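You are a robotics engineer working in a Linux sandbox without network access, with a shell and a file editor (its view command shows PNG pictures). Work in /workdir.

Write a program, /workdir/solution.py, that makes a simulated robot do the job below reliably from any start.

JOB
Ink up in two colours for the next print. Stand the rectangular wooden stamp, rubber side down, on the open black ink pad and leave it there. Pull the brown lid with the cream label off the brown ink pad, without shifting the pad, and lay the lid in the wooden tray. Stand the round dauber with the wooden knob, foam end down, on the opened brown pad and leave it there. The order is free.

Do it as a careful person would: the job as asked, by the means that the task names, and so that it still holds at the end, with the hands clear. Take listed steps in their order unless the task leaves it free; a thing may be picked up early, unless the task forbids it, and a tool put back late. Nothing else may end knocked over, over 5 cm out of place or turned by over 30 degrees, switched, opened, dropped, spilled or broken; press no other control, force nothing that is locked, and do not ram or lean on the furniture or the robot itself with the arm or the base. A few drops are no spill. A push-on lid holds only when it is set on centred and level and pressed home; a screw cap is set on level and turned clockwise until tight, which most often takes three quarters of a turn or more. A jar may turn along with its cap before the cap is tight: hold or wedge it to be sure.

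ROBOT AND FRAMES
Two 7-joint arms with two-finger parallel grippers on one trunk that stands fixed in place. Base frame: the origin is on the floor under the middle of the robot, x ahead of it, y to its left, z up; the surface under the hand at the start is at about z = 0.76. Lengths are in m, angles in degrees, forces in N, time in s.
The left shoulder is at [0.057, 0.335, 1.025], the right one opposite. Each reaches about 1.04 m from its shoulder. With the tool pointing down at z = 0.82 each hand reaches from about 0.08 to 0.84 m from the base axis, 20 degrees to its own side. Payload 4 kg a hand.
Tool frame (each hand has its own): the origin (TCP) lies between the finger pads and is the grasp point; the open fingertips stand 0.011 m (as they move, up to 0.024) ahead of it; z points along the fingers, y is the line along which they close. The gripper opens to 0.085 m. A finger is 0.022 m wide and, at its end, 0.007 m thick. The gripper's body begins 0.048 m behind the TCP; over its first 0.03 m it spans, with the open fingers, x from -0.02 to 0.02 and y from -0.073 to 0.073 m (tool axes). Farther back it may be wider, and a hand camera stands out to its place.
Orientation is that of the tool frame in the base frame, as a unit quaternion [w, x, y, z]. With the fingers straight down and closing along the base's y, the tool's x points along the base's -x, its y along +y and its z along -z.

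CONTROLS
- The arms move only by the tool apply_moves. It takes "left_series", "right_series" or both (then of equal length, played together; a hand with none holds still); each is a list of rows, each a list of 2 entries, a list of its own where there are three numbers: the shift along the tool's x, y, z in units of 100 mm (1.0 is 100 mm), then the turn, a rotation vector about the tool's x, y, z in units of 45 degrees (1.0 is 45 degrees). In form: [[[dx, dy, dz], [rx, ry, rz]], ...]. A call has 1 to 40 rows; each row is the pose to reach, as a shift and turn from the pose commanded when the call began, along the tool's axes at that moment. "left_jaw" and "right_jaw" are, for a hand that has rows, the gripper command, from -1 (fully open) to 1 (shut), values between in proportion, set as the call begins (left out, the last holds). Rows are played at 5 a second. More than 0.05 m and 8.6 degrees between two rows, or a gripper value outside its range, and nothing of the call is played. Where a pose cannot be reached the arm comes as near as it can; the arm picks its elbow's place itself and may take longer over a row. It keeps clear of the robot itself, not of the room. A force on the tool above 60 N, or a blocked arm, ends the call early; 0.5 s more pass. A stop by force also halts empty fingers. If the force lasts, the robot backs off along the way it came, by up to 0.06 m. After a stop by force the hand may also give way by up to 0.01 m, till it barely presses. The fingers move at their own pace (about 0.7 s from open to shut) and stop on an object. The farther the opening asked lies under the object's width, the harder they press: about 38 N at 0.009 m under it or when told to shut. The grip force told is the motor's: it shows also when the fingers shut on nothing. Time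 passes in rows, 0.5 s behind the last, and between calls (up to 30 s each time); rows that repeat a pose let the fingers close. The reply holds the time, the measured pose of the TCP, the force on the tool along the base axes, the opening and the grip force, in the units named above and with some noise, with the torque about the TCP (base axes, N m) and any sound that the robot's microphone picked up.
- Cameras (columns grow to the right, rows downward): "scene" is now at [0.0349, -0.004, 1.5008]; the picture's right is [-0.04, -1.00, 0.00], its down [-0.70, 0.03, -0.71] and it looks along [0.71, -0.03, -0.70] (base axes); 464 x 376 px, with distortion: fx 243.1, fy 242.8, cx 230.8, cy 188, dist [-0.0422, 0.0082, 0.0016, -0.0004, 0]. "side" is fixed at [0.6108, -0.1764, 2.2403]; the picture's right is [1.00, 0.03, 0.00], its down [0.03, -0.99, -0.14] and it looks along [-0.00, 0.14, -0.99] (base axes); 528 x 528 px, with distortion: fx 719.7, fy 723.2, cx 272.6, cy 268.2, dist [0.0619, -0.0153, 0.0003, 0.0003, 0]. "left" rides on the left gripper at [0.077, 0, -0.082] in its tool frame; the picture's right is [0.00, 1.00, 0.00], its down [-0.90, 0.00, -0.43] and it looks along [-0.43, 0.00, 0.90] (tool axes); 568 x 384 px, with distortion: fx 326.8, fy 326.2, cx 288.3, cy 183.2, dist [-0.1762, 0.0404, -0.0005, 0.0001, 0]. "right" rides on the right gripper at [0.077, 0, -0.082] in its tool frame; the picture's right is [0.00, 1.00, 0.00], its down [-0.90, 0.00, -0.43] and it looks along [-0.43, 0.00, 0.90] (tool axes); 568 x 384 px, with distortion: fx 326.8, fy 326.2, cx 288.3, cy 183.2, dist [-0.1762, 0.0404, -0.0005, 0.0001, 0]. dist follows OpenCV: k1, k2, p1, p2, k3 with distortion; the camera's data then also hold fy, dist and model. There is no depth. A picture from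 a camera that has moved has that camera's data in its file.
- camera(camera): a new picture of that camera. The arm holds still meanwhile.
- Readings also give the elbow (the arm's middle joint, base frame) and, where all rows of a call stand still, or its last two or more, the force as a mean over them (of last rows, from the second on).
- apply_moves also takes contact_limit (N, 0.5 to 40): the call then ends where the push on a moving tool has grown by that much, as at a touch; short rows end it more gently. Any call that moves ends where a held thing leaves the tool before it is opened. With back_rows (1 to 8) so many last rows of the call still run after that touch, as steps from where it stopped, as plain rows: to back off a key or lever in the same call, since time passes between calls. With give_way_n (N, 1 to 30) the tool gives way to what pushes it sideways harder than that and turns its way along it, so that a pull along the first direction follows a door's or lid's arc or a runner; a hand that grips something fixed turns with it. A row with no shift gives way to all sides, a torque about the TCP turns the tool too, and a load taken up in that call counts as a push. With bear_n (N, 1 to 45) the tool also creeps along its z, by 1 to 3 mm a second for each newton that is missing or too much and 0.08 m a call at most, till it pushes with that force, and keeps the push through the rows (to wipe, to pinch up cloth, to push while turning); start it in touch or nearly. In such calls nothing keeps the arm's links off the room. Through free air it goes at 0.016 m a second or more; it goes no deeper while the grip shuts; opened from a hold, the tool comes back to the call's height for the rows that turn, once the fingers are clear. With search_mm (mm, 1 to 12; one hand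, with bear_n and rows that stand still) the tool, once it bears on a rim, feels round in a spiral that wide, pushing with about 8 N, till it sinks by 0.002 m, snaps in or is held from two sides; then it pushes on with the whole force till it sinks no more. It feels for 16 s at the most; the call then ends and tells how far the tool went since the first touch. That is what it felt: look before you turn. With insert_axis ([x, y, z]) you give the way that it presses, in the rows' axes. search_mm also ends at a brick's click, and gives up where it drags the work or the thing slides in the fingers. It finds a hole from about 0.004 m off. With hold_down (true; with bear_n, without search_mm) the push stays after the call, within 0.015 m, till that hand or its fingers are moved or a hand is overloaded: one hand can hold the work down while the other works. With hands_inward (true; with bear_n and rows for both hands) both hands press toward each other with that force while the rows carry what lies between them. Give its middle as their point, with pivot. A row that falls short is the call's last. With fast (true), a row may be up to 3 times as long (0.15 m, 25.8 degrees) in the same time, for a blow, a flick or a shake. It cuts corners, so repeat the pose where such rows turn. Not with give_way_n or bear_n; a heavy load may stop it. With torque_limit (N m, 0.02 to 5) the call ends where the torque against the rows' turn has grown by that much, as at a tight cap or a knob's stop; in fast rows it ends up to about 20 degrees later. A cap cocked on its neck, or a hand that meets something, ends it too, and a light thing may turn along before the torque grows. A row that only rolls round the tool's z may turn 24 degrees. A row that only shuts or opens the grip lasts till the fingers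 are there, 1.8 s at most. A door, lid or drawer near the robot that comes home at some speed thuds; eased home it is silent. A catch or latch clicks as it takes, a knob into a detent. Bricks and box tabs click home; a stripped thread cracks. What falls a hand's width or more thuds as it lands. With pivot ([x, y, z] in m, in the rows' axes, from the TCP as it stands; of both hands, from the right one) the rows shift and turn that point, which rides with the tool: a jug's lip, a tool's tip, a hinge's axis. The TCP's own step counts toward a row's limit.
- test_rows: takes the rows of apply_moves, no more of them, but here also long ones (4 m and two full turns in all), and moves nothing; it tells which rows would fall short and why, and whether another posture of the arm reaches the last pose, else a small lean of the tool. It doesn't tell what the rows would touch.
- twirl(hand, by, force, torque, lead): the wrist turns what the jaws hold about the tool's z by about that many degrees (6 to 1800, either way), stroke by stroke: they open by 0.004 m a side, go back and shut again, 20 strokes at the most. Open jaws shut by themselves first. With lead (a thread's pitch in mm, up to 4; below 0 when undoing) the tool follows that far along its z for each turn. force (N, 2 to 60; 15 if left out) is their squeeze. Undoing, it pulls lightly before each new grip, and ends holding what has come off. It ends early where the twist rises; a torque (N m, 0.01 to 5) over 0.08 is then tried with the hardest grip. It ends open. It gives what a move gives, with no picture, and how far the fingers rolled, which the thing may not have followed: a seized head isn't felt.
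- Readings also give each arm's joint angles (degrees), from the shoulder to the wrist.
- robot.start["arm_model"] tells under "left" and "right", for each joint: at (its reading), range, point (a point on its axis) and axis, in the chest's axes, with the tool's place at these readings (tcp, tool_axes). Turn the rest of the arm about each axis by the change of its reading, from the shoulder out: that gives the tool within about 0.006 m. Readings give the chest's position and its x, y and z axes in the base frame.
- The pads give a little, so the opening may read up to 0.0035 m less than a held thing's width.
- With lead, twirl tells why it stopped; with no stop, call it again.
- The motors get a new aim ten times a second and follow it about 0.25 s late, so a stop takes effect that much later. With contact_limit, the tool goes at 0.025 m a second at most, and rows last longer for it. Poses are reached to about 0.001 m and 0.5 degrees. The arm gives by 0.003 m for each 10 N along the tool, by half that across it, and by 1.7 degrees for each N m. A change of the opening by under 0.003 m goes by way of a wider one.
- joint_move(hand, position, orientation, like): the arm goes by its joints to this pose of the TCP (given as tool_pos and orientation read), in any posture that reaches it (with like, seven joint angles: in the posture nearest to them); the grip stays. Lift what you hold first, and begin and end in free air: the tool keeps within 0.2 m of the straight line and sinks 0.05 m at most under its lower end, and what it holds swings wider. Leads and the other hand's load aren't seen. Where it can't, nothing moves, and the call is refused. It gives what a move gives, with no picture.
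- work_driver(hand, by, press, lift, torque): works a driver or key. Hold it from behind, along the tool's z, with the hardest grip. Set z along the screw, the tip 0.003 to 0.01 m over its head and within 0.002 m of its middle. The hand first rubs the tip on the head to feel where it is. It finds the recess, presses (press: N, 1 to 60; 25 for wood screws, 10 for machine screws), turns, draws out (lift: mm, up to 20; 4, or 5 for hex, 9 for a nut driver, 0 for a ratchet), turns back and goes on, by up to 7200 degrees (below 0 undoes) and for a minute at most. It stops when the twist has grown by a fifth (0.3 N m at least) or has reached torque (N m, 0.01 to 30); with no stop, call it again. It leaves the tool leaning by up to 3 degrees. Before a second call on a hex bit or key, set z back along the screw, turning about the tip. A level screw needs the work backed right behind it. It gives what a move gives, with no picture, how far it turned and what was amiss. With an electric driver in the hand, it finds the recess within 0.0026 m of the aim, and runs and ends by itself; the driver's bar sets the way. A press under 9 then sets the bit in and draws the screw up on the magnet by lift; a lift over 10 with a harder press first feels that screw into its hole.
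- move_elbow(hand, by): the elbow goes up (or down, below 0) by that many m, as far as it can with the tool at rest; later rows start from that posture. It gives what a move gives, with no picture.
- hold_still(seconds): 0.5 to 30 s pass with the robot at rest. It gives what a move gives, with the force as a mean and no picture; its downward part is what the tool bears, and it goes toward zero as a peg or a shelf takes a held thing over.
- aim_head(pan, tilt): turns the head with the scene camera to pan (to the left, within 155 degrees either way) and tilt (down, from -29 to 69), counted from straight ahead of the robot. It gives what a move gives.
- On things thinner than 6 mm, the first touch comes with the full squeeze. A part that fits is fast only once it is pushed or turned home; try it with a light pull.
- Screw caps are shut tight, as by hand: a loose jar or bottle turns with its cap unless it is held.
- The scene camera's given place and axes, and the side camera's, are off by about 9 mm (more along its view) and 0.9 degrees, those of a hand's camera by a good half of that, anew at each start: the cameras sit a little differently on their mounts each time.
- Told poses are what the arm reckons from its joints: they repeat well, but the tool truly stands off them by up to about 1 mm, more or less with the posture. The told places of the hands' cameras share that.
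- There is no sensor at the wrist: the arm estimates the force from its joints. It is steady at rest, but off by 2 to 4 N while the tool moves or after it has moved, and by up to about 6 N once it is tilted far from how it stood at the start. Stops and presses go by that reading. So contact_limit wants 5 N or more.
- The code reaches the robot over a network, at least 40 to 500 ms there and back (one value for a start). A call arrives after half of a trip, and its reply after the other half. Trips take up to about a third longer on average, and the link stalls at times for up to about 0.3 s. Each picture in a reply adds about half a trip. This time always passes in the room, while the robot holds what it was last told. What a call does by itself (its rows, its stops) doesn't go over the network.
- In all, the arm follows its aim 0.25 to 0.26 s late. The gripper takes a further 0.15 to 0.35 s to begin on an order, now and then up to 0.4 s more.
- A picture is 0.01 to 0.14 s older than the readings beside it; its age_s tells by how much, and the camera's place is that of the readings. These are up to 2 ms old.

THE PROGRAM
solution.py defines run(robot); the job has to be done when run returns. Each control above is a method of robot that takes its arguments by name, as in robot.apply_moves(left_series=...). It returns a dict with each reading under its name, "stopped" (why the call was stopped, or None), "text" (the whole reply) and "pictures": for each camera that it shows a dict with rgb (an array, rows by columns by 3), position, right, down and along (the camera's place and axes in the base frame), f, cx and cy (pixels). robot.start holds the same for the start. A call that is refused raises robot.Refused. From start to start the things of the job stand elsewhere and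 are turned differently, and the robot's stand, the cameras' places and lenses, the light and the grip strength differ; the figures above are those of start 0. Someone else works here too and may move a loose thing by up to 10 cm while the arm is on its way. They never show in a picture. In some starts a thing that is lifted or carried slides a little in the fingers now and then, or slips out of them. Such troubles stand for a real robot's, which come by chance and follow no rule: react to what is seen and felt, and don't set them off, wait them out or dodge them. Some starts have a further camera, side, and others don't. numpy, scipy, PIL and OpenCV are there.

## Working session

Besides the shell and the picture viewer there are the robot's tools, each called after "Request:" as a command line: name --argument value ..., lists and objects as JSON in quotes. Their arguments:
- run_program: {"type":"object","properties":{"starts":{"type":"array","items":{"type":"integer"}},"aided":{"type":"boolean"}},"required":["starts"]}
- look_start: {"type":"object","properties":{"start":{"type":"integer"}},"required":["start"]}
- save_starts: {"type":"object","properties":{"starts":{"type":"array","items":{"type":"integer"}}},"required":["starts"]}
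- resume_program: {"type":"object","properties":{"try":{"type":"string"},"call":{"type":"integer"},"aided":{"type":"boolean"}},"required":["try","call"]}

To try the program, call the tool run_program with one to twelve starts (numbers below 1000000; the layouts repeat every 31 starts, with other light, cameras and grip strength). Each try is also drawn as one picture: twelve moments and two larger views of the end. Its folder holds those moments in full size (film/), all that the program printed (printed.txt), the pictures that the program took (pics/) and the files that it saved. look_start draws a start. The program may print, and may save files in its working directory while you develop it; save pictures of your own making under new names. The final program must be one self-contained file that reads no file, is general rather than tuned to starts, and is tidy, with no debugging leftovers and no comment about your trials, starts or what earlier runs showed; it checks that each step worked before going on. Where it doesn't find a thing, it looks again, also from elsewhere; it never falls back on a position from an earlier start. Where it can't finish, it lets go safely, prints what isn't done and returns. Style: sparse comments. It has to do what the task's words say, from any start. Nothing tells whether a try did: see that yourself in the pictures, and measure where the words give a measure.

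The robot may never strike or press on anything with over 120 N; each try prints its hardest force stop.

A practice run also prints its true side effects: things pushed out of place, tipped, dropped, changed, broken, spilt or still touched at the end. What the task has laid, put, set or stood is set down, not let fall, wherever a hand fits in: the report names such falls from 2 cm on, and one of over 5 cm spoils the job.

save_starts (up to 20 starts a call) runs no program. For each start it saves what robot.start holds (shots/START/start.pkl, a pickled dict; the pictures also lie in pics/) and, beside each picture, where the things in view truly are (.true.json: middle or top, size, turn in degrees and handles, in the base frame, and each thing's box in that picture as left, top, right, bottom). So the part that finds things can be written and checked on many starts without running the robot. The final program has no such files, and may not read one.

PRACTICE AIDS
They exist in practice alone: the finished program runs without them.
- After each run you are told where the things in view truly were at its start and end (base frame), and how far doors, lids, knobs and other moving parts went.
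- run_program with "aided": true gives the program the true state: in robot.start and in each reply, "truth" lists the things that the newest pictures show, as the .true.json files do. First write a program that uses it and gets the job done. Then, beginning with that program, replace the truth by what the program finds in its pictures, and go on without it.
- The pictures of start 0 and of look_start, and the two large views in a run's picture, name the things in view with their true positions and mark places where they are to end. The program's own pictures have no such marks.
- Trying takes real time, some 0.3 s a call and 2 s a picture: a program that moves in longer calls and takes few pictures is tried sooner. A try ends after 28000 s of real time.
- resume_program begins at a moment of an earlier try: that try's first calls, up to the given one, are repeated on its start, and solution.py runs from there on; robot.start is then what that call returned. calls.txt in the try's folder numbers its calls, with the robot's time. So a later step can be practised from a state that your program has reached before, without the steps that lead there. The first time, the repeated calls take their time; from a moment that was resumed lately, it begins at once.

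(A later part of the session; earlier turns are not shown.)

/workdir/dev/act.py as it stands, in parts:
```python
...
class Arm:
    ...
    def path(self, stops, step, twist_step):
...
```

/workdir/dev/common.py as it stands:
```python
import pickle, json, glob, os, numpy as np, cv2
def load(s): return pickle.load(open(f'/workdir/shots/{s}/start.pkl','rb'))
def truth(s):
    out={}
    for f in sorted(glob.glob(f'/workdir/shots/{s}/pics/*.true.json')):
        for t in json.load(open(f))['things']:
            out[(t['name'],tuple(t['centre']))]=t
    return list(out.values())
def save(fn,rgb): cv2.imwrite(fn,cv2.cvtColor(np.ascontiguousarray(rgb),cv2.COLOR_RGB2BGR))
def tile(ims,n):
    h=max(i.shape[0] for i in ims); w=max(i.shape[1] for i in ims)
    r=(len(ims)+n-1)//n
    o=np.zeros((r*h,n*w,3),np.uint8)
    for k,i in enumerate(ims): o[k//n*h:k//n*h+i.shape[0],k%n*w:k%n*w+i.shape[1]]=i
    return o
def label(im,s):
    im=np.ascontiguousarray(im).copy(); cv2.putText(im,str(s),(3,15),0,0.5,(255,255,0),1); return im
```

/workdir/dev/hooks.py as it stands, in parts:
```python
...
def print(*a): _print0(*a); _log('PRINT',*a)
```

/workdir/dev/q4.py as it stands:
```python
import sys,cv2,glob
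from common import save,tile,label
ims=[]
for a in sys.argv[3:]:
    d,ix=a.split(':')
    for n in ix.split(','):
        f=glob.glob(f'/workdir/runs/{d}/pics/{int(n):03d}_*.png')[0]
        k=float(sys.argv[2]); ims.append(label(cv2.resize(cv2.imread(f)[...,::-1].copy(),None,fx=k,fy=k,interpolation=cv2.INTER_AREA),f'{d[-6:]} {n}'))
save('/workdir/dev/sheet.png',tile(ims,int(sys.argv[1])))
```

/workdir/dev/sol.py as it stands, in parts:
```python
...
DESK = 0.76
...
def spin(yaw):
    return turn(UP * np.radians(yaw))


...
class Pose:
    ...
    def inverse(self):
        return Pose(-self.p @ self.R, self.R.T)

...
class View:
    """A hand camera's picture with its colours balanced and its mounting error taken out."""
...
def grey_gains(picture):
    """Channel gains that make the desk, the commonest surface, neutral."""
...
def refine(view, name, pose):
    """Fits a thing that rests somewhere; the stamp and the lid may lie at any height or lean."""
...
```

View /workdir/runs/037_start620055/film.png

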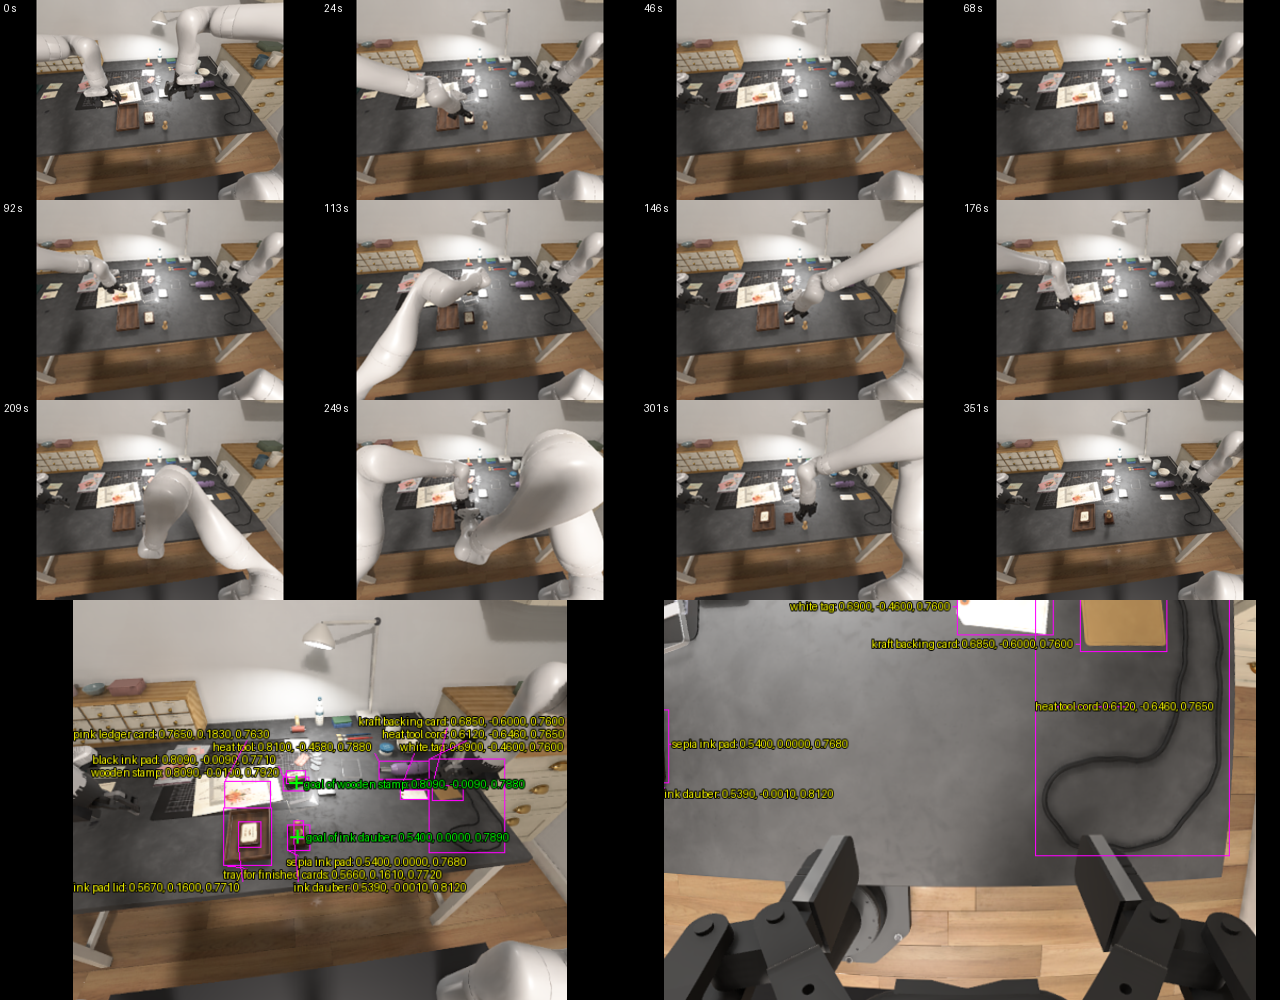

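Request:
run_program --starts '[620053,620056,620057,620058,620059,620060,620061,620063,620070,620074,620079,620082]'

```text
start 620053: the program ran to its end; ended at 309 s after 166 calls; force stops 0; side effects: none; picture: runs/038_start620053/film.png
truly, at the start (base frame, m): wooden stamp middle [0.765, 0.183, 0.776], turned -90.0 degrees; black ink pad middle [0.809, -0.009, 0.771], turned -74.0 degrees; sepia ink pad middle [0.54, 0.0, 0.768], turned 0.0 degrees; tray for finished cards middle [0.501, 0.206, 0.772], turned 6.0 degrees; ink dauber middle [0.756, -0.224, 0.795], turned -98.0 degrees; ink pad lid middle [0.54, 0.0, 0.775], turned 0.0 degrees; square acrylic block middle [0.702, -0.021, 0.77], turned -77.0 degrees; long lettering stamp middle [0.702, -0.021, 0.764], turned 103.0 degrees; ink pad lid middle [0.764, -0.128, 0.766], turned -4.0 degrees; pink ledger card middle [0.765, 0.183, 0.763], turned -82.0 degrees; scrap paper sheet middle [0.805, 0.223, 0.763], its own corners [[0.672, 0.369, 0.763], [0.715, 0.046, 0.763], [0.939, 0.076, 0.763], [0.896, 0.399, 0.763]], 100% lying open; white tag middle [0.69, -0.46, 0.76], turned -96.0 degrees; long acrylic block middle [0.87, -0.25, 0.765], turned -6.0 degrees
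truly, at the end (base frame, m): wooden stamp middle [0.809, -0.01, 0.792], turned -74.0 degrees; black ink pad middle [0.81, -0.009, 0.771], turned -73.0 degrees; sepia ink pad middle [0.538, 0.001, 0.768], turned 0.0 degrees; tray for finished cards middle [0.501, 0.206, 0.772], turned 6.0 degrees; ink dauber middle [0.536, -0.001, 0.812], turned -83.0 degrees; ink pad lid middle [0.499, 0.204, 0.771], turned 6.0 degrees; white tag middle [0.69, -0.46, 0.76], turned -96.0 degrees; heat tool cord middle [0.612, -0.646, 0.765]; kraft backing card middle [0.685, -0.6, 0.76], turned -86.0 degrees; heat tool middle [0.81, -0.458, 0.788], turned -90.0 degrees
All three steps are done.

start 620056: the program ran to its end; ended at 280 s after 166 calls; force stops 0; side effects: none; picture: runs/038_start620056/film.png
truly, at the start (base frame, m): wooden stamp middle [0.765, 0.133, 0.776], turned -90.0 degrees; black ink pad middle [0.809, -0.059, 0.771], turned -74.0 degrees; sepia ink pad middle [0.54, -0.05, 0.768], turned 0.0 degrees; tray for finished cards middle [0.484, 0.291, 0.772], turned 137.0 degrees; ink dauber middle [0.396, -0.249, 0.795], turned -126.0 degrees; ink pad lid middle [0.54, -0.05, 0.775], turned 0.0 degrees; square acrylic block middle [0.702, -0.072, 0.77], turned -77.0 degrees; long lettering stamp middle [0.702, -0.072, 0.764], turned 103.0 degrees; ink pad lid middle [0.764, -0.178, 0.766], turned -4.0 degrees; white tag middle [0.69, -0.51, 0.76], turned -96.0 degrees
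truly, at the end (base frame, m): wooden stamp middle [0.808, -0.059, 0.792], turned -75.0 degrees; black ink pad middle [0.809, -0.059, 0.771], turned -74.0 degrees; sepia ink pad middle [0.539, -0.051, 0.768], turned 0.0 degrees; tray for finished cards middle [0.484, 0.291, 0.772], turned 137.0 degrees; ink dauber middle [0.538, -0.051, 0.812], turned -111.0 degrees; ink pad lid middle [0.484, 0.291, 0.771], turned 47.0 degrees; white tag middle [0.69, -0.51, 0.76], turned -96.0 degrees; heat tool cord middle [0.612, -0.696, 0.765]; heat tool switch middle [0.81, -0.521, 0.82], slid to 0.0 (shut 0.0, open 0.012); kraft backing card middle [0.685, -0.65, 0.76], turned -86.0 degrees; heat tool middle [0.81, -0.508, 0.788], turned -90.0 degrees; ink pad lid middle [0.764, -0.178, 0.766], turned -4.0 degrees
truly, parts that move: heat tool switch slides from 0 (shut) to 12 (open) mm: 0 at the start, 0 to 0 on the way, 0 at the end
All three steps are done.

start 620057: the program ran to its end; ended at 283 s after 167 calls; force stops 0; side effects: none; picture: runs/038_start620057/film.png
truly, at the start (base frame, m): wooden stamp middle [0.815, 0.183, 0.776], turned -90.0 degrees; black ink pad middle [0.859, -0.009, 0.771], turned -74.0 degrees; sepia ink pad middle [0.59, 0.0, 0.768], turned 0.0 degrees; tray for finished cards middle [0.488, 0.324, 0.772], turned -92.0 degrees; ink dauber middle [0.809, -0.3, 0.795], turned 148.0 degrees; ink pad lid middle [0.59, 0.0, 0.775], turned 0.0 degrees; square acrylic block middle [0.752, -0.021, 0.77], turned -77.0 degrees; long lettering stamp middle [0.752, -0.021, 0.764], turned 103.0 degrees; ink pad lid middle [0.814, -0.128, 0.766], turned -4.0 degrees; pink ledger card middle [0.815, 0.183, 0.763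], turned -82.0 degrees; white tag middle [0.74, -0.46, 0.76], turned -96.0 degrees; scrap paper sheet middle [0.855, 0.223, 0.763], its own corners [[0.722, 0.369, 0.763], [0.765, 0.046, 0.763], [0.989, 0.076, 0.763], [0.946, 0.399, 0.763]], 100% lying open
truly, at the end (base frame, m): wooden stamp middle [0.86, -0.011, 0.792], turned -74.0 degrees; black ink pad middle [0.86, -0.009, 0.771], turned -73.0 degrees; sepia ink pad middle [0.588, 0.0, 0.768], turned 0.0 degrees; tray for finished cards middle [0.488, 0.324, 0.772], turned -92.0 degrees; ink dauber middle [0.587, 0.005, 0.812], turned 180.0 degrees; ink pad lid middle [0.486, 0.321, 0.771], turned -2.0 degrees; white tag middle [0.74, -0.46, 0.76], turned -96.0 degrees; heat tool cord middle [0.662, -0.646, 0.765]; kraft backing card middle [0.735, -0.6, 0.76], turned -86.0 degrees; heat tool switch middle [0.86, -0.471, 0.82], slid to 0.0 (shut 0.0, open 0.012); heat tool middle [0.86, -0.458, 0.788], turned -90.0 degrees
truly, parts that move: heat tool switch slides from 0 (shut) to 12 (open) mm: 0 at the start, 0 to 0 on the way, 0 at the end
All three steps are done.

start 620058: the program ran to its end; ended at 312 s after 169 calls; force stops 0; side effects: none; picture: runs/038_start620058/film.png
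truly, at the start (base frame, m): wooden stamp middle [0.815, 0.133, 0.776], turned -90.0 degrees; black ink pad middle [0.859, -0.059, 0.771], turned -74.0 degrees; sepia ink pad middle [0.59, -0.05, 0.768], turned 0.0 degrees; tray for finished cards middle [0.576, 0.368, 0.772], turned -19.0 degrees; ink dauber middle [0.452, -0.278, 0.795], turned -84.0 degrees; ink pad lid middle [0.59, -0.05, 0.775], turned 0.0 degrees; ink pad lid middle [0.814, -0.178, 0.766], turned -4.0 degrees; square acrylic block middle [0.752, -0.072, 0.77], turned -77.0 degrees; long lettering stamp middle [0.752, -0.072, 0.764], turned 103.0 degrees; white tag middle [0.74, -0.51, 0.76], turned -96.0 degrees; heat tool switch middle [0.86, -0.521, 0.82], slid to 0.0 (shut 0.0, open 0.012); long acrylic block middle [0.92, -0.3, 0.765], turned -6.0 degrees; heat tool middle [0.86, -0.508, 0.788], turned -90.0 degrees
truly, at the end (base frame, m): wooden stamp middle [0.858, -0.06, 0.792], turned -74.0 degrees; black ink pad middle [0.859, -0.059, 0.771], turned -74.0 degrees; sepia ink pad middle [0.589, -0.048, 0.768], turned 0.0 degrees; tray for finished cards middle [0.576, 0.368, 0.772], turned -19.0 degrees; ink dauber middle [0.583, -0.042, 0.812], turned -68.0 degrees; ink pad lid middle [0.575, 0.367, 0.771], turned -19.0 degrees; white tag middle [0.74, -0.51, 0.76], turned -96.0 degrees; heat tool cord middle [0.662, -0.696, 0.765]; kraft backing card middle [0.735, -0.65, 0.76], turned -86.0 degrees; heat tool switch middle [0.86, -0.521, 0.82], slid to 0.0 (shut 0.0, open 0.012)
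truly, parts that move: heat tool switch slides from 0 (shut) to 12 (open) mm: 0 at the start, 0 to 0 on the way, 0 at the end
All three steps are done.

start 620059: the program ran to its end; ended at 304 s after 170 calls; force stops 0; side effects: none; picture: runs/038_start620059/film.png
truly, at the start (base frame, m): wooden stamp middle [0.715, 0.233, 0.776], turned -90.0 degrees; black ink pad middle [0.759, 0.041, 0.771], turned -74.0 degrees; sepia ink pad middle [0.49, 0.05, 0.768], turned 0.0 degrees; tray for finished cards middle [0.455, 0.278, 0.772], turned 87.0 degrees; ink dauber middle [0.575, -0.298, 0.795], turned 56.0 degrees; ink pad lid middle [0.49, 0.05, 0.775], turned 0.0 degrees; ink pad lid middle [0.714, -0.078, 0.766], turned -4.0 degrees; white tag middle [0.64, -0.41, 0.76], turned -96.0 degrees; square acrylic block middle [0.652, 0.029, 0.77], turned -77.0 degrees; pink ledger card middle [0.715, 0.233, 0.763], turned -82.0 degrees; long lettering stamp middle [0.652, 0.029, 0.764], turned 103.0 degrees; heat tool switch middle [0.76, -0.421, 0.82], slid to 0.0 (shut 0.0, open 0.012); scrap paper sheet middle [0.755, 0.273, 0.763], its own corners [[0.622, 0.419, 0.763], [0.665, 0.096, 0.763], [0.889, 0.126, 0.763], [0.846, 0.449, 0.763]], 100% lying open; long acrylic block middle [0.82, -0.2, 0.765], turned -6.0 degrees; heat tool middle [0.76, -0.408, 0.788], turned -90.0 degrees; kraft backing card middle [0.635, -0.55, 0.76], turned -86.0 degrees
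truly, at the end (base frame, m): wooden stamp middle [0.759, 0.039, 0.792], turned -73.0 degrees; black ink pad middle [0.76, 0.04, 0.771], turned -74.0 degrees; sepia ink pad middle [0.49, 0.05, 0.768], turned 0.0 degrees; tray for finished cards middle [0.455, 0.278, 0.772], turned 87.0 degrees; ink dauber middle [0.489, 0.049, 0.812], turned 86.0 degrees; ink pad lid middle [0.455, 0.277, 0.771], turned -3.0 degrees; white tag middle [0.64, -0.41, 0.76], turned -96.0 degrees; heat tool cord middle [0.562, -0.596, 0.765]; kraft backing card middle [0.635, -0.55, 0.76], turned -86.0 degrees; heat tool switch middle [0.76, -0.421, 0.82], slid to 0.0 (shut 0.0, open 0.012); heat tool middle [0.76, -0.408, 0.788], turned -90.0 degrees; pink ledger card middle [0.716, 0.236, 0.763], turned -82.0 degrees; scrap paper sheet middle [0.756, 0.273, 0.763], its own corners [[0.622, 0.419, 0.763], [0.665, 0.096, 0.763], [0.889, 0.126, 0.763], [0.846, 0.449, 0.763]], 100% lying open; heat tool plug middle [0.795, -0.623, 0.835], turned 180.0 degrees
truly, parts that move: heat tool switch slides from 0 (shut) to 12 (open) mm: 0 at the start, 0 to 0 on the way, 0 at the end
All three steps are done.

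start 620060: the program ran to its end; ended at 334 s after 189 calls; force stops 0; side effects: none; picture: runs/038_start620060/film.png
truly, at the start (base frame, m): wooden stamp middle [0.766, 0.233, 0.776], turned -90.0 degrees; black ink pad middle [0.809, 0.041, 0.771], turned -74.0 degrees; sepia ink pad middle [0.54, 0.05, 0.768], turned 0.0 degrees; tray for finished cards middle [0.492, 0.378, 0.772], turned 127.0 degrees; ink dauber middle [0.559, -0.128, 0.795], turned 123.0 degrees; ink pad lid middle [0.54, 0.05, 0.775], turned 0.0 degrees; square acrylic block middle [0.702, 0.028, 0.77], turned -77.0 degrees; long lettering stamp middle [0.702, 0.028, 0.764], turned 103.0 degrees; ink pad lid middle [0.764, -0.078, 0.766], turned -4.0 degrees
truly, at the end (base frame, m): wooden stamp middle [0.81, 0.04, 0.792], turned -74.0 degrees; black ink pad middle [0.81, 0.04, 0.771], turned -73.0 degrees; sepia ink pad middle [0.54, 0.052, 0.768], turned 0.0 degrees; tray for finished cards middle [0.492, 0.378, 0.772], turned 127.0 degrees; ink dauber middle [0.539, 0.05, 0.812], turned 137.0 degrees; ink pad lid middle [0.493, 0.377, 0.771], turned 37.0 degrees; white tag middle [0.69, -0.41, 0.76], turned -96.0 degrees; heat tool cord middle [0.612, -0.596, 0.765]; kraft backing card middle [0.685, -0.55, 0.76], turned -86.0 degrees; heat tool switch middle [0.81, -0.421, 0.82], slid to 0.0 (shut 0.0, open 0.012); heat tool middle [0.81, -0.408, 0.788], turned -90.0 degrees; pink ledger card middle [0.765, 0.233, 0.763], turned -81.0 degrees; scrap paper sheet middle [0.806, 0.272, 0.763], its own corners [[0.672, 0.419, 0.763], [0.715, 0.096, 0.763], [0.939, 0.126, 0.763], [0.896, 0.449, 0.763]], 100% lying open
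truly, parts that move: heat tool switch slides from 0 (shut) to 12 (open) mm: 0 at the start, 0 to 0 on the way, 0 at the end
dauber: the dauber slipped out of the fingers
All three steps are done.

start 620061: the program ran to its end; ended at 275 s after 168 calls; force stops 0; side effects: none; picture: runs/038_start620061/film.png
truly, at the start (base frame, m): wooden stamp middle [0.765, 0.133, 0.776], turned -90.0 degrees; black ink pad middle [0.809, -0.059, 0.771], turned -74.0 degrees; sepia ink pad middle [0.54, -0.05, 0.768], turned 0.0 degrees; tray for finished cards middle [0.496, 0.178, 0.772], turned -14.0 degrees; ink dauber middle [0.539, -0.149, 0.795], turned 93.0 degrees; ink pad lid middle [0.54, -0.05, 0.775], turned 0.0 degrees; pink ledger card middle [0.765, 0.133, 0.763], turned -82.0 degrees; scrap paper sheet middle [0.806, 0.172, 0.763], its own corners [[0.672, 0.319, 0.763], [0.715, -0.004, 0.763], [0.939, 0.026, 0.763], [0.896, 0.349, 0.763]], 100% lying open; square acrylic block middle [0.702, -0.072, 0.77], turned -77.0 degrees; long lettering stamp middle [0.702, -0.072, 0.764], turned 103.0 degrees; ink pad lid middle [0.764, -0.178, 0.766], turned -4.0 degrees; craft mat middle [0.899, 0.166, 0.761], turned -90.0 degrees; white tag middle [0.69, -0.51, 0.76], turned -96.0 degrees; 11 Janvier 1896 date stamp middle [0.894, 0.384, 0.769], turned -80.0 degrees; long acrylic block middle [0.87, -0.3, 0.765], turned -6.0 degrees
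truly, at the end (base frame, m): wooden stamp middle [0.809, -0.061, 0.792], turned -73.0 degrees; black ink pad middle [0.809, -0.059, 0.771], turned -74.0 degrees; sepia ink pad middle [0.539, -0.049, 0.768], turned 0.0 degrees; tray for finished cards middle [0.496, 0.178, 0.772], turned -14.0 degrees; ink dauber middle [0.537, -0.05, 0.812], turned 108.0 degrees; white tag middle [0.69, -0.51, 0.76], turned -96.0 degrees; ink pad lid middle [0.496, 0.177, 0.771], turned -14.0 degrees; heat tool cord middle [0.612, -0.696, 0.765]; heat tool switch middle [0.81, -0.521, 0.82], slid to 0.0 (shut 0.0, open 0.012); kraft backing card middle [0.685, -0.65, 0.76], turned -86.0 degrees; heat tool middle [0.81, -0.508, 0.788], turned -90.0 degrees; ink pad lid middle [0.764, -0.178, 0.766], turned -4.0 degrees
truly, parts that move: heat tool switch slides from 0 (shut) to 12 (open) mm: 0 at the start, 0 to 0 on the way, 0 at the end
All three steps are done.

start 620063: the program ran to its end; ended at 285 s after 168 calls; force stops 0; side effects: none; picture: runs/038_start620063/film.png
truly, at the start (base frame, m): wooden stamp middle [0.815, 0.133, 0.776], turned -90.0 degrees; black ink pad middle [0.859, -0.059, 0.771], turned -74.0 degrees; sepia ink pad middle [0.59, -0.05, 0.768], turned 0.0 degrees; tray for finished cards middle [0.594, 0.334, 0.772], turned -46.0 degrees; ink dauber middle [0.656, -0.249, 0.795], turned 145.0 degrees; ink pad lid middle [0.59, -0.05, 0.775], turned 0.0 degrees; square acrylic block middle [0.752, -0.072, 0.77], turned -77.0 degrees; long lettering stamp middle [0.752, -0.072, 0.764], turned 103.0 degrees; ink pad lid middle [0.814, -0.178, 0.766], turned -4.0 degrees; white tag middle [0.74, -0.51, 0.76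], turned -96.0 degrees
truly, at the end (base frame, m): wooden stamp middle [0.86, -0.059, 0.792], turned -73.0 degrees; black ink pad middle [0.86, -0.059, 0.771], turned -74.0 degrees; sepia ink pad middle [0.59, -0.048, 0.768], turned 0.0 degrees; tray for finished cards middle [0.594, 0.334, 0.772], turned -46.0 degrees; ink dauber middle [0.589, -0.049, 0.812], turned 160.0 degrees; ink pad lid middle [0.596, 0.334, 0.771], turned 44.0 degrees; white tag middle [0.74, -0.51, 0.76], turned -96.0 degrees; heat tool cord middle [0.662, -0.696, 0.765]; kraft backing card middle [0.735, -0.65, 0.76], turned -86.0 degrees
All three steps are done.

start 620070: the program ran to its end; ended at 317 s after 190 calls; force stops 0; side effects: none; picture: runs/038_start620070/film.png
truly, at the start (base frame, m): wooden stamp middle [0.815, 0.183, 0.776], turned -90.0 degrees; black ink pad middle [0.859, -0.009, 0.771], turned -74.0 degrees; sepia ink pad middle [0.59, 0.0, 0.768], turned 0.0 degrees; tray for finished cards middle [0.543, 0.181, 0.772], turned 106.0 degrees; ink dauber middle [0.455, -0.221, 0.795], turned 105.0 degrees; ink pad lid middle [0.59, 0.0, 0.775], turned 0.0 degrees; pink ledger card middle [0.815, 0.183, 0.763], turned -82.0 degrees; square acrylic block middle [0.752, -0.021, 0.77], turned -77.0 degrees; scrap paper sheet middle [0.855, 0.223, 0.763], its own corners [[0.722, 0.369, 0.763], [0.765, 0.046, 0.763], [0.989, 0.076, 0.763], [0.946, 0.399, 0.763]], 100% lying open; long lettering stamp middle [0.752, -0.021, 0.764], turned 103.0 degrees; ink pad lid middle [0.814, -0.128, 0.766], turned -4.0 degrees
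truly, at the end (base frame, m): wooden stamp middle [0.859, -0.009, 0.792], turned -74.0 degrees; black ink pad middle [0.86, -0.01, 0.771], turned -74.0 degrees; sepia ink pad middle [0.6, -0.007, 0.768], turned -9.0 degrees; tray for finished cards middle [0.537, 0.194, 0.772], turned 103.0 degrees; ink dauber middle [0.599, -0.008, 0.812], turned 126.0 degrees; ink pad lid middle [0.536, 0.193, 0.771], turned -167.0 degrees; white tag middle [0.74, -0.46, 0.76], turned -96.0 degrees; heat tool cord middle [0.662, -0.646, 0.765]; kraft backing card middle [0.735, -0.6, 0.76], turned -86.0 degrees; heat tool middle [0.86, -0.458, 0.788], turned -90.0 degrees
lid: the lid slipped out of the fingers
All three steps are done.

start 620074: the program ran to its end; ended at 355 s after 181 calls; force stops 0; side effects: none; picture: runs/038_start620074/film.png
truly, at the start (base frame, m): wooden stamp middle [0.765, 0.183, 0.776], turned -90.0 degrees; black ink pad middle [0.809, -0.009, 0.771], turned -74.0 degrees; sepia ink pad middle [0.54, 0.0, 0.768], turned 0.0 degrees; tray for finished cards middle [0.474, 0.148, 0.772], turned -18.0 degrees; ink dauber middle [0.465, -0.326, 0.795], turned -43.0 degrees; ink pad lid middle [0.54, 0.0, 0.775], turned 0.0 degrees; ink pad lid middle [0.764, -0.128, 0.766], turned -4.0 degrees; square acrylic block middle [0.702, -0.021, 0.77], turned -77.0 degrees; pink ledger card middle [0.765, 0.183, 0.763], turned -82.0 degrees; long lettering stamp middle [0.702, -0.021, 0.764], turned 103.0 degrees; white tag middle [0.69, -0.46, 0.76], turned -96.0 degrees; scrap paper sheet middle [0.805, 0.223, 0.763], its own corners [[0.672, 0.369, 0.763], [0.715, 0.046, 0.763], [0.939, 0.076, 0.763], [0.896, 0.399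, 0.763]], 100% lying open
truly, at the end (base frame, m): wooden stamp middle [0.809, -0.011, 0.792], turned -73.0 degrees; black ink pad middle [0.81, -0.01, 0.771], turned -73.0 degrees; sepia ink pad middle [0.539, 0.001, 0.768], turned 0.0 degrees; tray for finished cards middle [0.473, 0.171, 0.772], turned -19.0 degrees; ink dauber middle [0.537, 0.0, 0.812], turned -14.0 degrees; white tag middle [0.69, -0.46, 0.76], turned -96.0 degrees; ink pad lid middle [0.471, 0.17, 0.771], turned -20.0 degrees; heat tool cord middle [0.612, -0.646, 0.765]; kraft backing card middle [0.685, -0.6, 0.76], turned -86.0 degrees; heat tool middle [0.81, -0.458, 0.788], turned -90.0 degrees
All three steps are done.

start 620079: the program ran to its end; ended at 262 s after 160 calls; force stops 0; side effects: none; picture: runs/038_start620079/film.png
truly, at the start (base frame, m): wooden stamp middle [0.715, 0.183, 0.776], turned -90.0 degrees; black ink pad middle [0.759, -0.009, 0.771], turned -74.0 degrees; sepia ink pad middle [0.49, 0.0, 0.768], turned 0.0 degrees; tray for finished cards middle [0.474, 0.177, 0.772], turned 131.0 degrees; ink dauber middle [0.541, -0.289, 0.795], turned 87.0 degrees; ink pad lid middle [0.49, 0.0, 0.775], turned 0.0 degrees; pink ledger card middle [0.715, 0.183, 0.763], turned -82.0 degrees; scrap paper sheet middle [0.755, 0.223, 0.763], its own corners [[0.622, 0.369, 0.763], [0.665, 0.046, 0.763], [0.889, 0.076, 0.763], [0.846, 0.399, 0.763]], 100% lying open; ink pad lid middle [0.714, -0.128, 0.766], turned -4.0 degrees; white tag middle [0.64, -0.46, 0.76], turned -96.0 degrees; square acrylic block middle [0.652, -0.021, 0.77], turned -77.0 degrees; long lettering stamp middle [0.652, -0.021, 0.764], turned 103.0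 degrees; long acrylic block middle [0.82, -0.25, 0.765], turned -6.0 degrees; heat tool middle [0.76, -0.458, 0.788], turned -90.0 degrees; craft mat middle [0.848, 0.216, 0.761], turned -90.0 degrees
truly, at the end (base frame, m): wooden stamp middle [0.758, -0.01, 0.792], turned -74.0 degrees; black ink pad middle [0.759, -0.009, 0.771], turned -74.0 degrees; sepia ink pad middle [0.49, 0.001, 0.768], turned 0.0 degrees; tray for finished cards middle [0.474, 0.177, 0.772], turned 131.0 degrees; ink dauber middle [0.489, 0.0, 0.812], turned 132.0 degrees; white tag middle [0.64, -0.46, 0.76], turned -96.0 degrees; ink pad lid middle [0.471, 0.178, 0.771], turned -50.0 degrees; heat tool cord middle [0.562, -0.646, 0.765]; kraft backing card middle [0.635, -0.6, 0.76], turned -86.0 degrees; heat tool middle [0.76, -0.458, 0.788], turned -90.0 degrees; pink ledger card middle [0.715, 0.184, 0.763], turned -82.0 degrees; scrap paper sheet middle [0.755, 0.222, 0.763], its own corners [[0.622, 0.369, 0.763], [0.665, 0.046, 0.763], [0.889, 0.076, 0.763], [0.846, 0.399, 0.763]], 100% lying open; heat tool plug middle [0.795, -0.673, 0.835], turned 180.0 degrees; ink pad lid middle [0.714, -0.128, 0.766], turned -4.0 degrees
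All three steps are done.

start 620082: the program ran to its end; ended at 257 s after 164 calls; force stops 0; side effects: none; picture: runs/038_start620082/film.png
truly, at the start (base frame, m): wooden stamp middle [0.765, 0.183, 0.776], turned -90.0 degrees; black ink pad middle [0.809, -0.009, 0.771], turned -74.0 degrees; sepia ink pad middle [0.54, 0.0, 0.768], turned 0.0 degrees; tray for finished cards middle [0.526, 0.186, 0.772], turned 30.0 degrees; ink dauber middle [0.675, -0.362, 0.795], turned -100.0 degrees; ink pad lid middle [0.54, 0.0, 0.775], turned 0.0 degrees; square acrylic block middle [0.702, -0.021, 0.77], turned -77.0 degrees; ink pad lid middle [0.764, -0.128, 0.766], turned -4.0 degrees; long lettering stamp middle [0.702, -0.021, 0.764], turned 103.0 degrees; pink ledger card middle [0.765, 0.183, 0.763], turned -82.0 degrees; scrap paper sheet middle [0.805, 0.223, 0.763], its own corners [[0.672, 0.369, 0.763], [0.715, 0.046, 0.763], [0.939, 0.076, 0.763], [0.896, 0.399, 0.763]], 100% lying open; white tag middle [0.69, -0.46, 0.76], turned -96.0 degrees; long acrylic block middle [0.87, -0.25, 0.765], turned -6.0 degrees; heat tool switch middle [0.81, -0.471, 0.82], slid to 0.0 (shut 0.0, open 0.012)
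truly, at the end (base frame, m): wooden stamp middle [0.81, -0.01, 0.792], turned -73.0 degrees; black ink pad middle [0.809, -0.009, 0.771], turned -74.0 degrees; sepia ink pad middle [0.54, 0.001, 0.768], turned 0.0 degrees; tray for finished cards middle [0.526, 0.186, 0.772], turned 30.0 degrees; ink dauber middle [0.54, 0.0, 0.812], turned -70.0 degrees; white tag middle [0.69, -0.46, 0.76], turned -96.0 degrees; ink pad lid middle [0.525, 0.184, 0.771], turned -60.0 degrees; heat tool cord middle [0.612, -0.646, 0.765]; kraft backing card middle [0.685, -0.6, 0.76], turned -86.0 degrees; heat tool switch middle [0.81, -0.471, 0.82], slid to 0.0 (shut 0.0, open 0.012); heat tool middle [0.81, -0.458, 0.788], turned -90.0 degrees
truly, parts that move: heat tool switch slides from 0 (shut) to 12 (open) mm: 0 at the start, 0 to 0 on the way, 0 at the end
All three steps are done.
```

```bash
cd /workdir/dev; ls ../runs/038_start620070/pics | grep png | tr '\n' ' '; grep -n camera ../runs/038_start620070/calls.txt | cut -d: -f2 | cut -d' ' -f1,2 | tr '\n' '|'; python3 - <<'E'
import glob,os
fs=sorted(glob.glob('/workdir/runs/038_start620070/pics/*.png'))
ns=[int(os.path.basename(f)[:3]) for f in fs]
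sel=[n for n in ns if n>0][-23:-8]
print(sel)
os.system('python3 q4.py 5 0.5 038_start620070:'+','.join(map(str,sel)))
E
```

```text
000_left.png 000_right.png 000_scene.png 000_side.png 007_left.png 008_right.png 010_left.png 013_left.png 015_left.png 018_left.png 021_left.png 023_left.png 027_right.png 030_right.png 033_right.png 035_right.png 039_left.png 043_right.png 047_left.png 050_left.png 052_left.png 056_left.png 061_left.png 067_left.png 071_left.png 086_right.png 089_right.png 092_left.png 099_right.png 102_right.png 108_left.png 113_left.png 130_left.png 144_left.png 146_left.png 148_left.png 152_left.png 156_left.png 158_left.png 164_left.png 168_left.png 181_left.png 185_right.png 187_right.png 190_right.png 194_right.png 200_right.png 204_right.png 215_right.png 217_right.png 221_left.png 223_left.png 5 16.2|6 16.5|8 19.2|10 22.5|12 24.8|14 28.5|16 34.2|18 37.9|21 45.6|23 49.4|25 55.0|27 58.5|30 64.7|33 73.2|36 82.2|38 85.2|40 87.8|43 91.1|47 96.7|52 102.0|56 105.8|68 128.3|70 131.4|73 137.8|78 150.4|81 154.3|86 164.3|90 169.8|105 187.5|117 213.0|119 215.9|121 218.8|124 222.3|128 229.0|130 229.8|135 234.3|139 237.0|151 256.9|154 262.3|156 265.3|159 268.8|163 275.2|168 280.5|172 283.7|182 300.8|184 303.8|187 310.9|189 313.5|[102, 108, 113, 130, 144, 146, 148, 152, 156, 158, 164, 168, 181, 185, 187]
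```

View /workdir/dev/sheet.png

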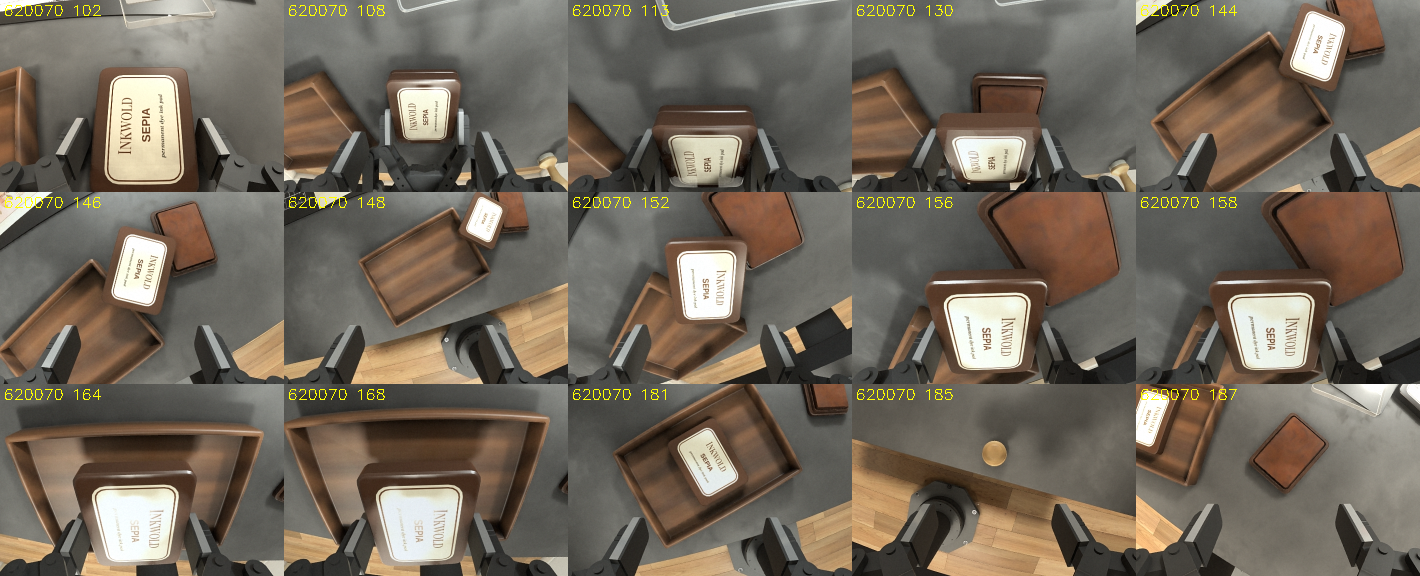

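```bash
cd /workdir/dev; cat > t4.py <<'E'
import json,glob
from sol import *
D='/workdir/runs/038_start620070/pics/'
def pic(n):
    f=glob.glob(f'{D}{n:03d}_*.png')[0]; j=json.load(open(f[:-3]+'json')); j['rgb']=cv2.imread(f)[...,::-1].copy(); return j,f
cam=Pose((0.077,0,-0.082),np.column_stack([(0,1,0),(-0.903,0,-0.43),(-0.43,0,0.903)]))
for n in (92,108,130,144,146,148,152,156,158,181,187):
    p,f=pic(n); g=grey_gains(pic(7 if 'left' in f else 8)[0])
    told=Pose(p['position'],np.column_stack([p[k] for k in ('right','down','along')]))
    v=View(p,np.zeros(6),g,told@cam.inverse(),0.08); out=[n]
    for name,starts in (('brown pad',[(0.59,0,0),(0.6,-0.007,-9),(0.595,-0.003,-5)]),('tray',[(0.543,0.181,106),(0.537,0.194,103)])):
        q,s=max((refine(v,name,Pose((x,y,DESK),spin(a))) for x,y,a in starts),key=lambda r:r[1])
        out+=[name,np.round(q.p[:2],3),round(q.yaw,1),round(s,2)]
    print(*out)
E
python3 t4.py; sed -n 104,118p ../runs/038_start620070/calls.txt | tr '\n' '|'
```

```text
92 brown pad [0.59 0.  ] 0.0 0.0 tray [0.54 0.19] 106.6 1.0
108 brown pad [ 0.588 -0.006] -0.3 0.26 tray [0.537 0.189] 106.5 0.47
130 brown pad [0.585 0.006] 1.3 0.53 tray [0.535 0.186] 108.4 0.44
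144 brown pad [ 0.598 -0.002] -8.3 0.53 tray [0.534 0.202] 103.6 0.83
146 brown pad [0.598 0.005] -8.7 0.75 tray [0.534 0.203] 103.6 0.71
148 brown pad [ 0.6   -0.003] -8.7 0.47 tray [0.534 0.202] 103.5 0.94
152 brown pad [0.605 0.001] -8.8 0.48 tray [0.54  0.195] 102.7 0.48
156 brown pad [0.603 0.001] -8.9 0.47 tray [0.543 0.181] 106.0 0.0
158 brown pad [0.603 0.001] -8.9 0.43 tray [0.543 0.181] 106.0 0.0
181 brown pad [ 0.599 -0.001] -8.5 0.57 tray [0.534 0.202] 103.6 0.92
187 brown pad [ 0.601 -0.002] -8.5 1.0 tray [0.537 0.196] 103.7 0.69
104 187.3 s apply_moves|105 187.5 s camera|106 187.8 s test_rows|107 188.0 s test_rows|108 189.1 s apply_moves|109 191.0 s apply_moves|110 193.1 s apply_moves|111 195.1 s apply_moves|112 199.0 s apply_moves|113 200.9 s apply_moves|114 203.6 s apply_moves|115 209.7 s joint_move|116 212.6 s apply_moves|117 213.0 s camera|118 215.7 s apply_moves|
```

```bash
cd /workdir && cmp solution.py dev/sol.py && cmp solution.py runs/038_start620082/solution.py && cp solution.py dev/final_v2.py && echo same && grep -n "open(\|pickle\|truth\|_log" solution.py; grep -n "#" solution.py | grep -v -- "----" | cut -c1-150; wc -l solution.py
```

```text
same
111:# A thing's frame lies in the middle of its foot, x along its length.
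112:# mark: half length, half width and corner radius of the outline that is fitted to the picture.
113:# levels: the outline's height, and its height on a side that faces the camera.
114:# bands: (from, to, weight) by distance from that outline, for the first rough search.
133:               (0.05, 0.0115), (0.057, 0.013), (0.066, 0.0095), (0.07, 0.0055)]  # height, radius
138:# How far a fit may move a pose: shifts (m) and turns (rad).
247:    glare = rgb.mean(-1) > 215  # Glare has no colour; it counts as wood where wood surrounds it.
324:    # A hidden stretch counts half as much as the stretches in view do.
655:            (0.42, 0.1, 0.3), (0.88, 0.2, 0.28), (0.62, 0.3, 0.26)]  # x, y to the hand's own side, distance
661:Grip = namedtuple('Grip', 'pose width opening cost')  # pose: the tool in the thing's frame
662:Load = namedtuple('Load', 'name held width origin')  # held: the thing in the tool's frame
686:    # The fingertips stay well above the paper under the stamp, which they would pinch up.
902:                    side = np.minimum(wall, 4 * wall)  # A point in the thin wall is never deep in it.
956:            # The two grips lie side by side, or the pull would tip the pad.
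1064:            return True  # It can't be seen with this grip; the touch will tell.
1088:        by_touch = name == 'lid' or self.attempts[name] > 0  # The load may hide what it goes on.
1140:        if holder.squeeze > 1.2 * self.hold_force:  # The fingers touch the lid too, and must let it slide.
1289:                if isinstance(trouble, Missing):  # A search of the whole desk counts as three attempts.
1312:        except Exception as trouble:  # Whatever stopped the work, the hands still let go and withdraw.
1315 solution.py
```

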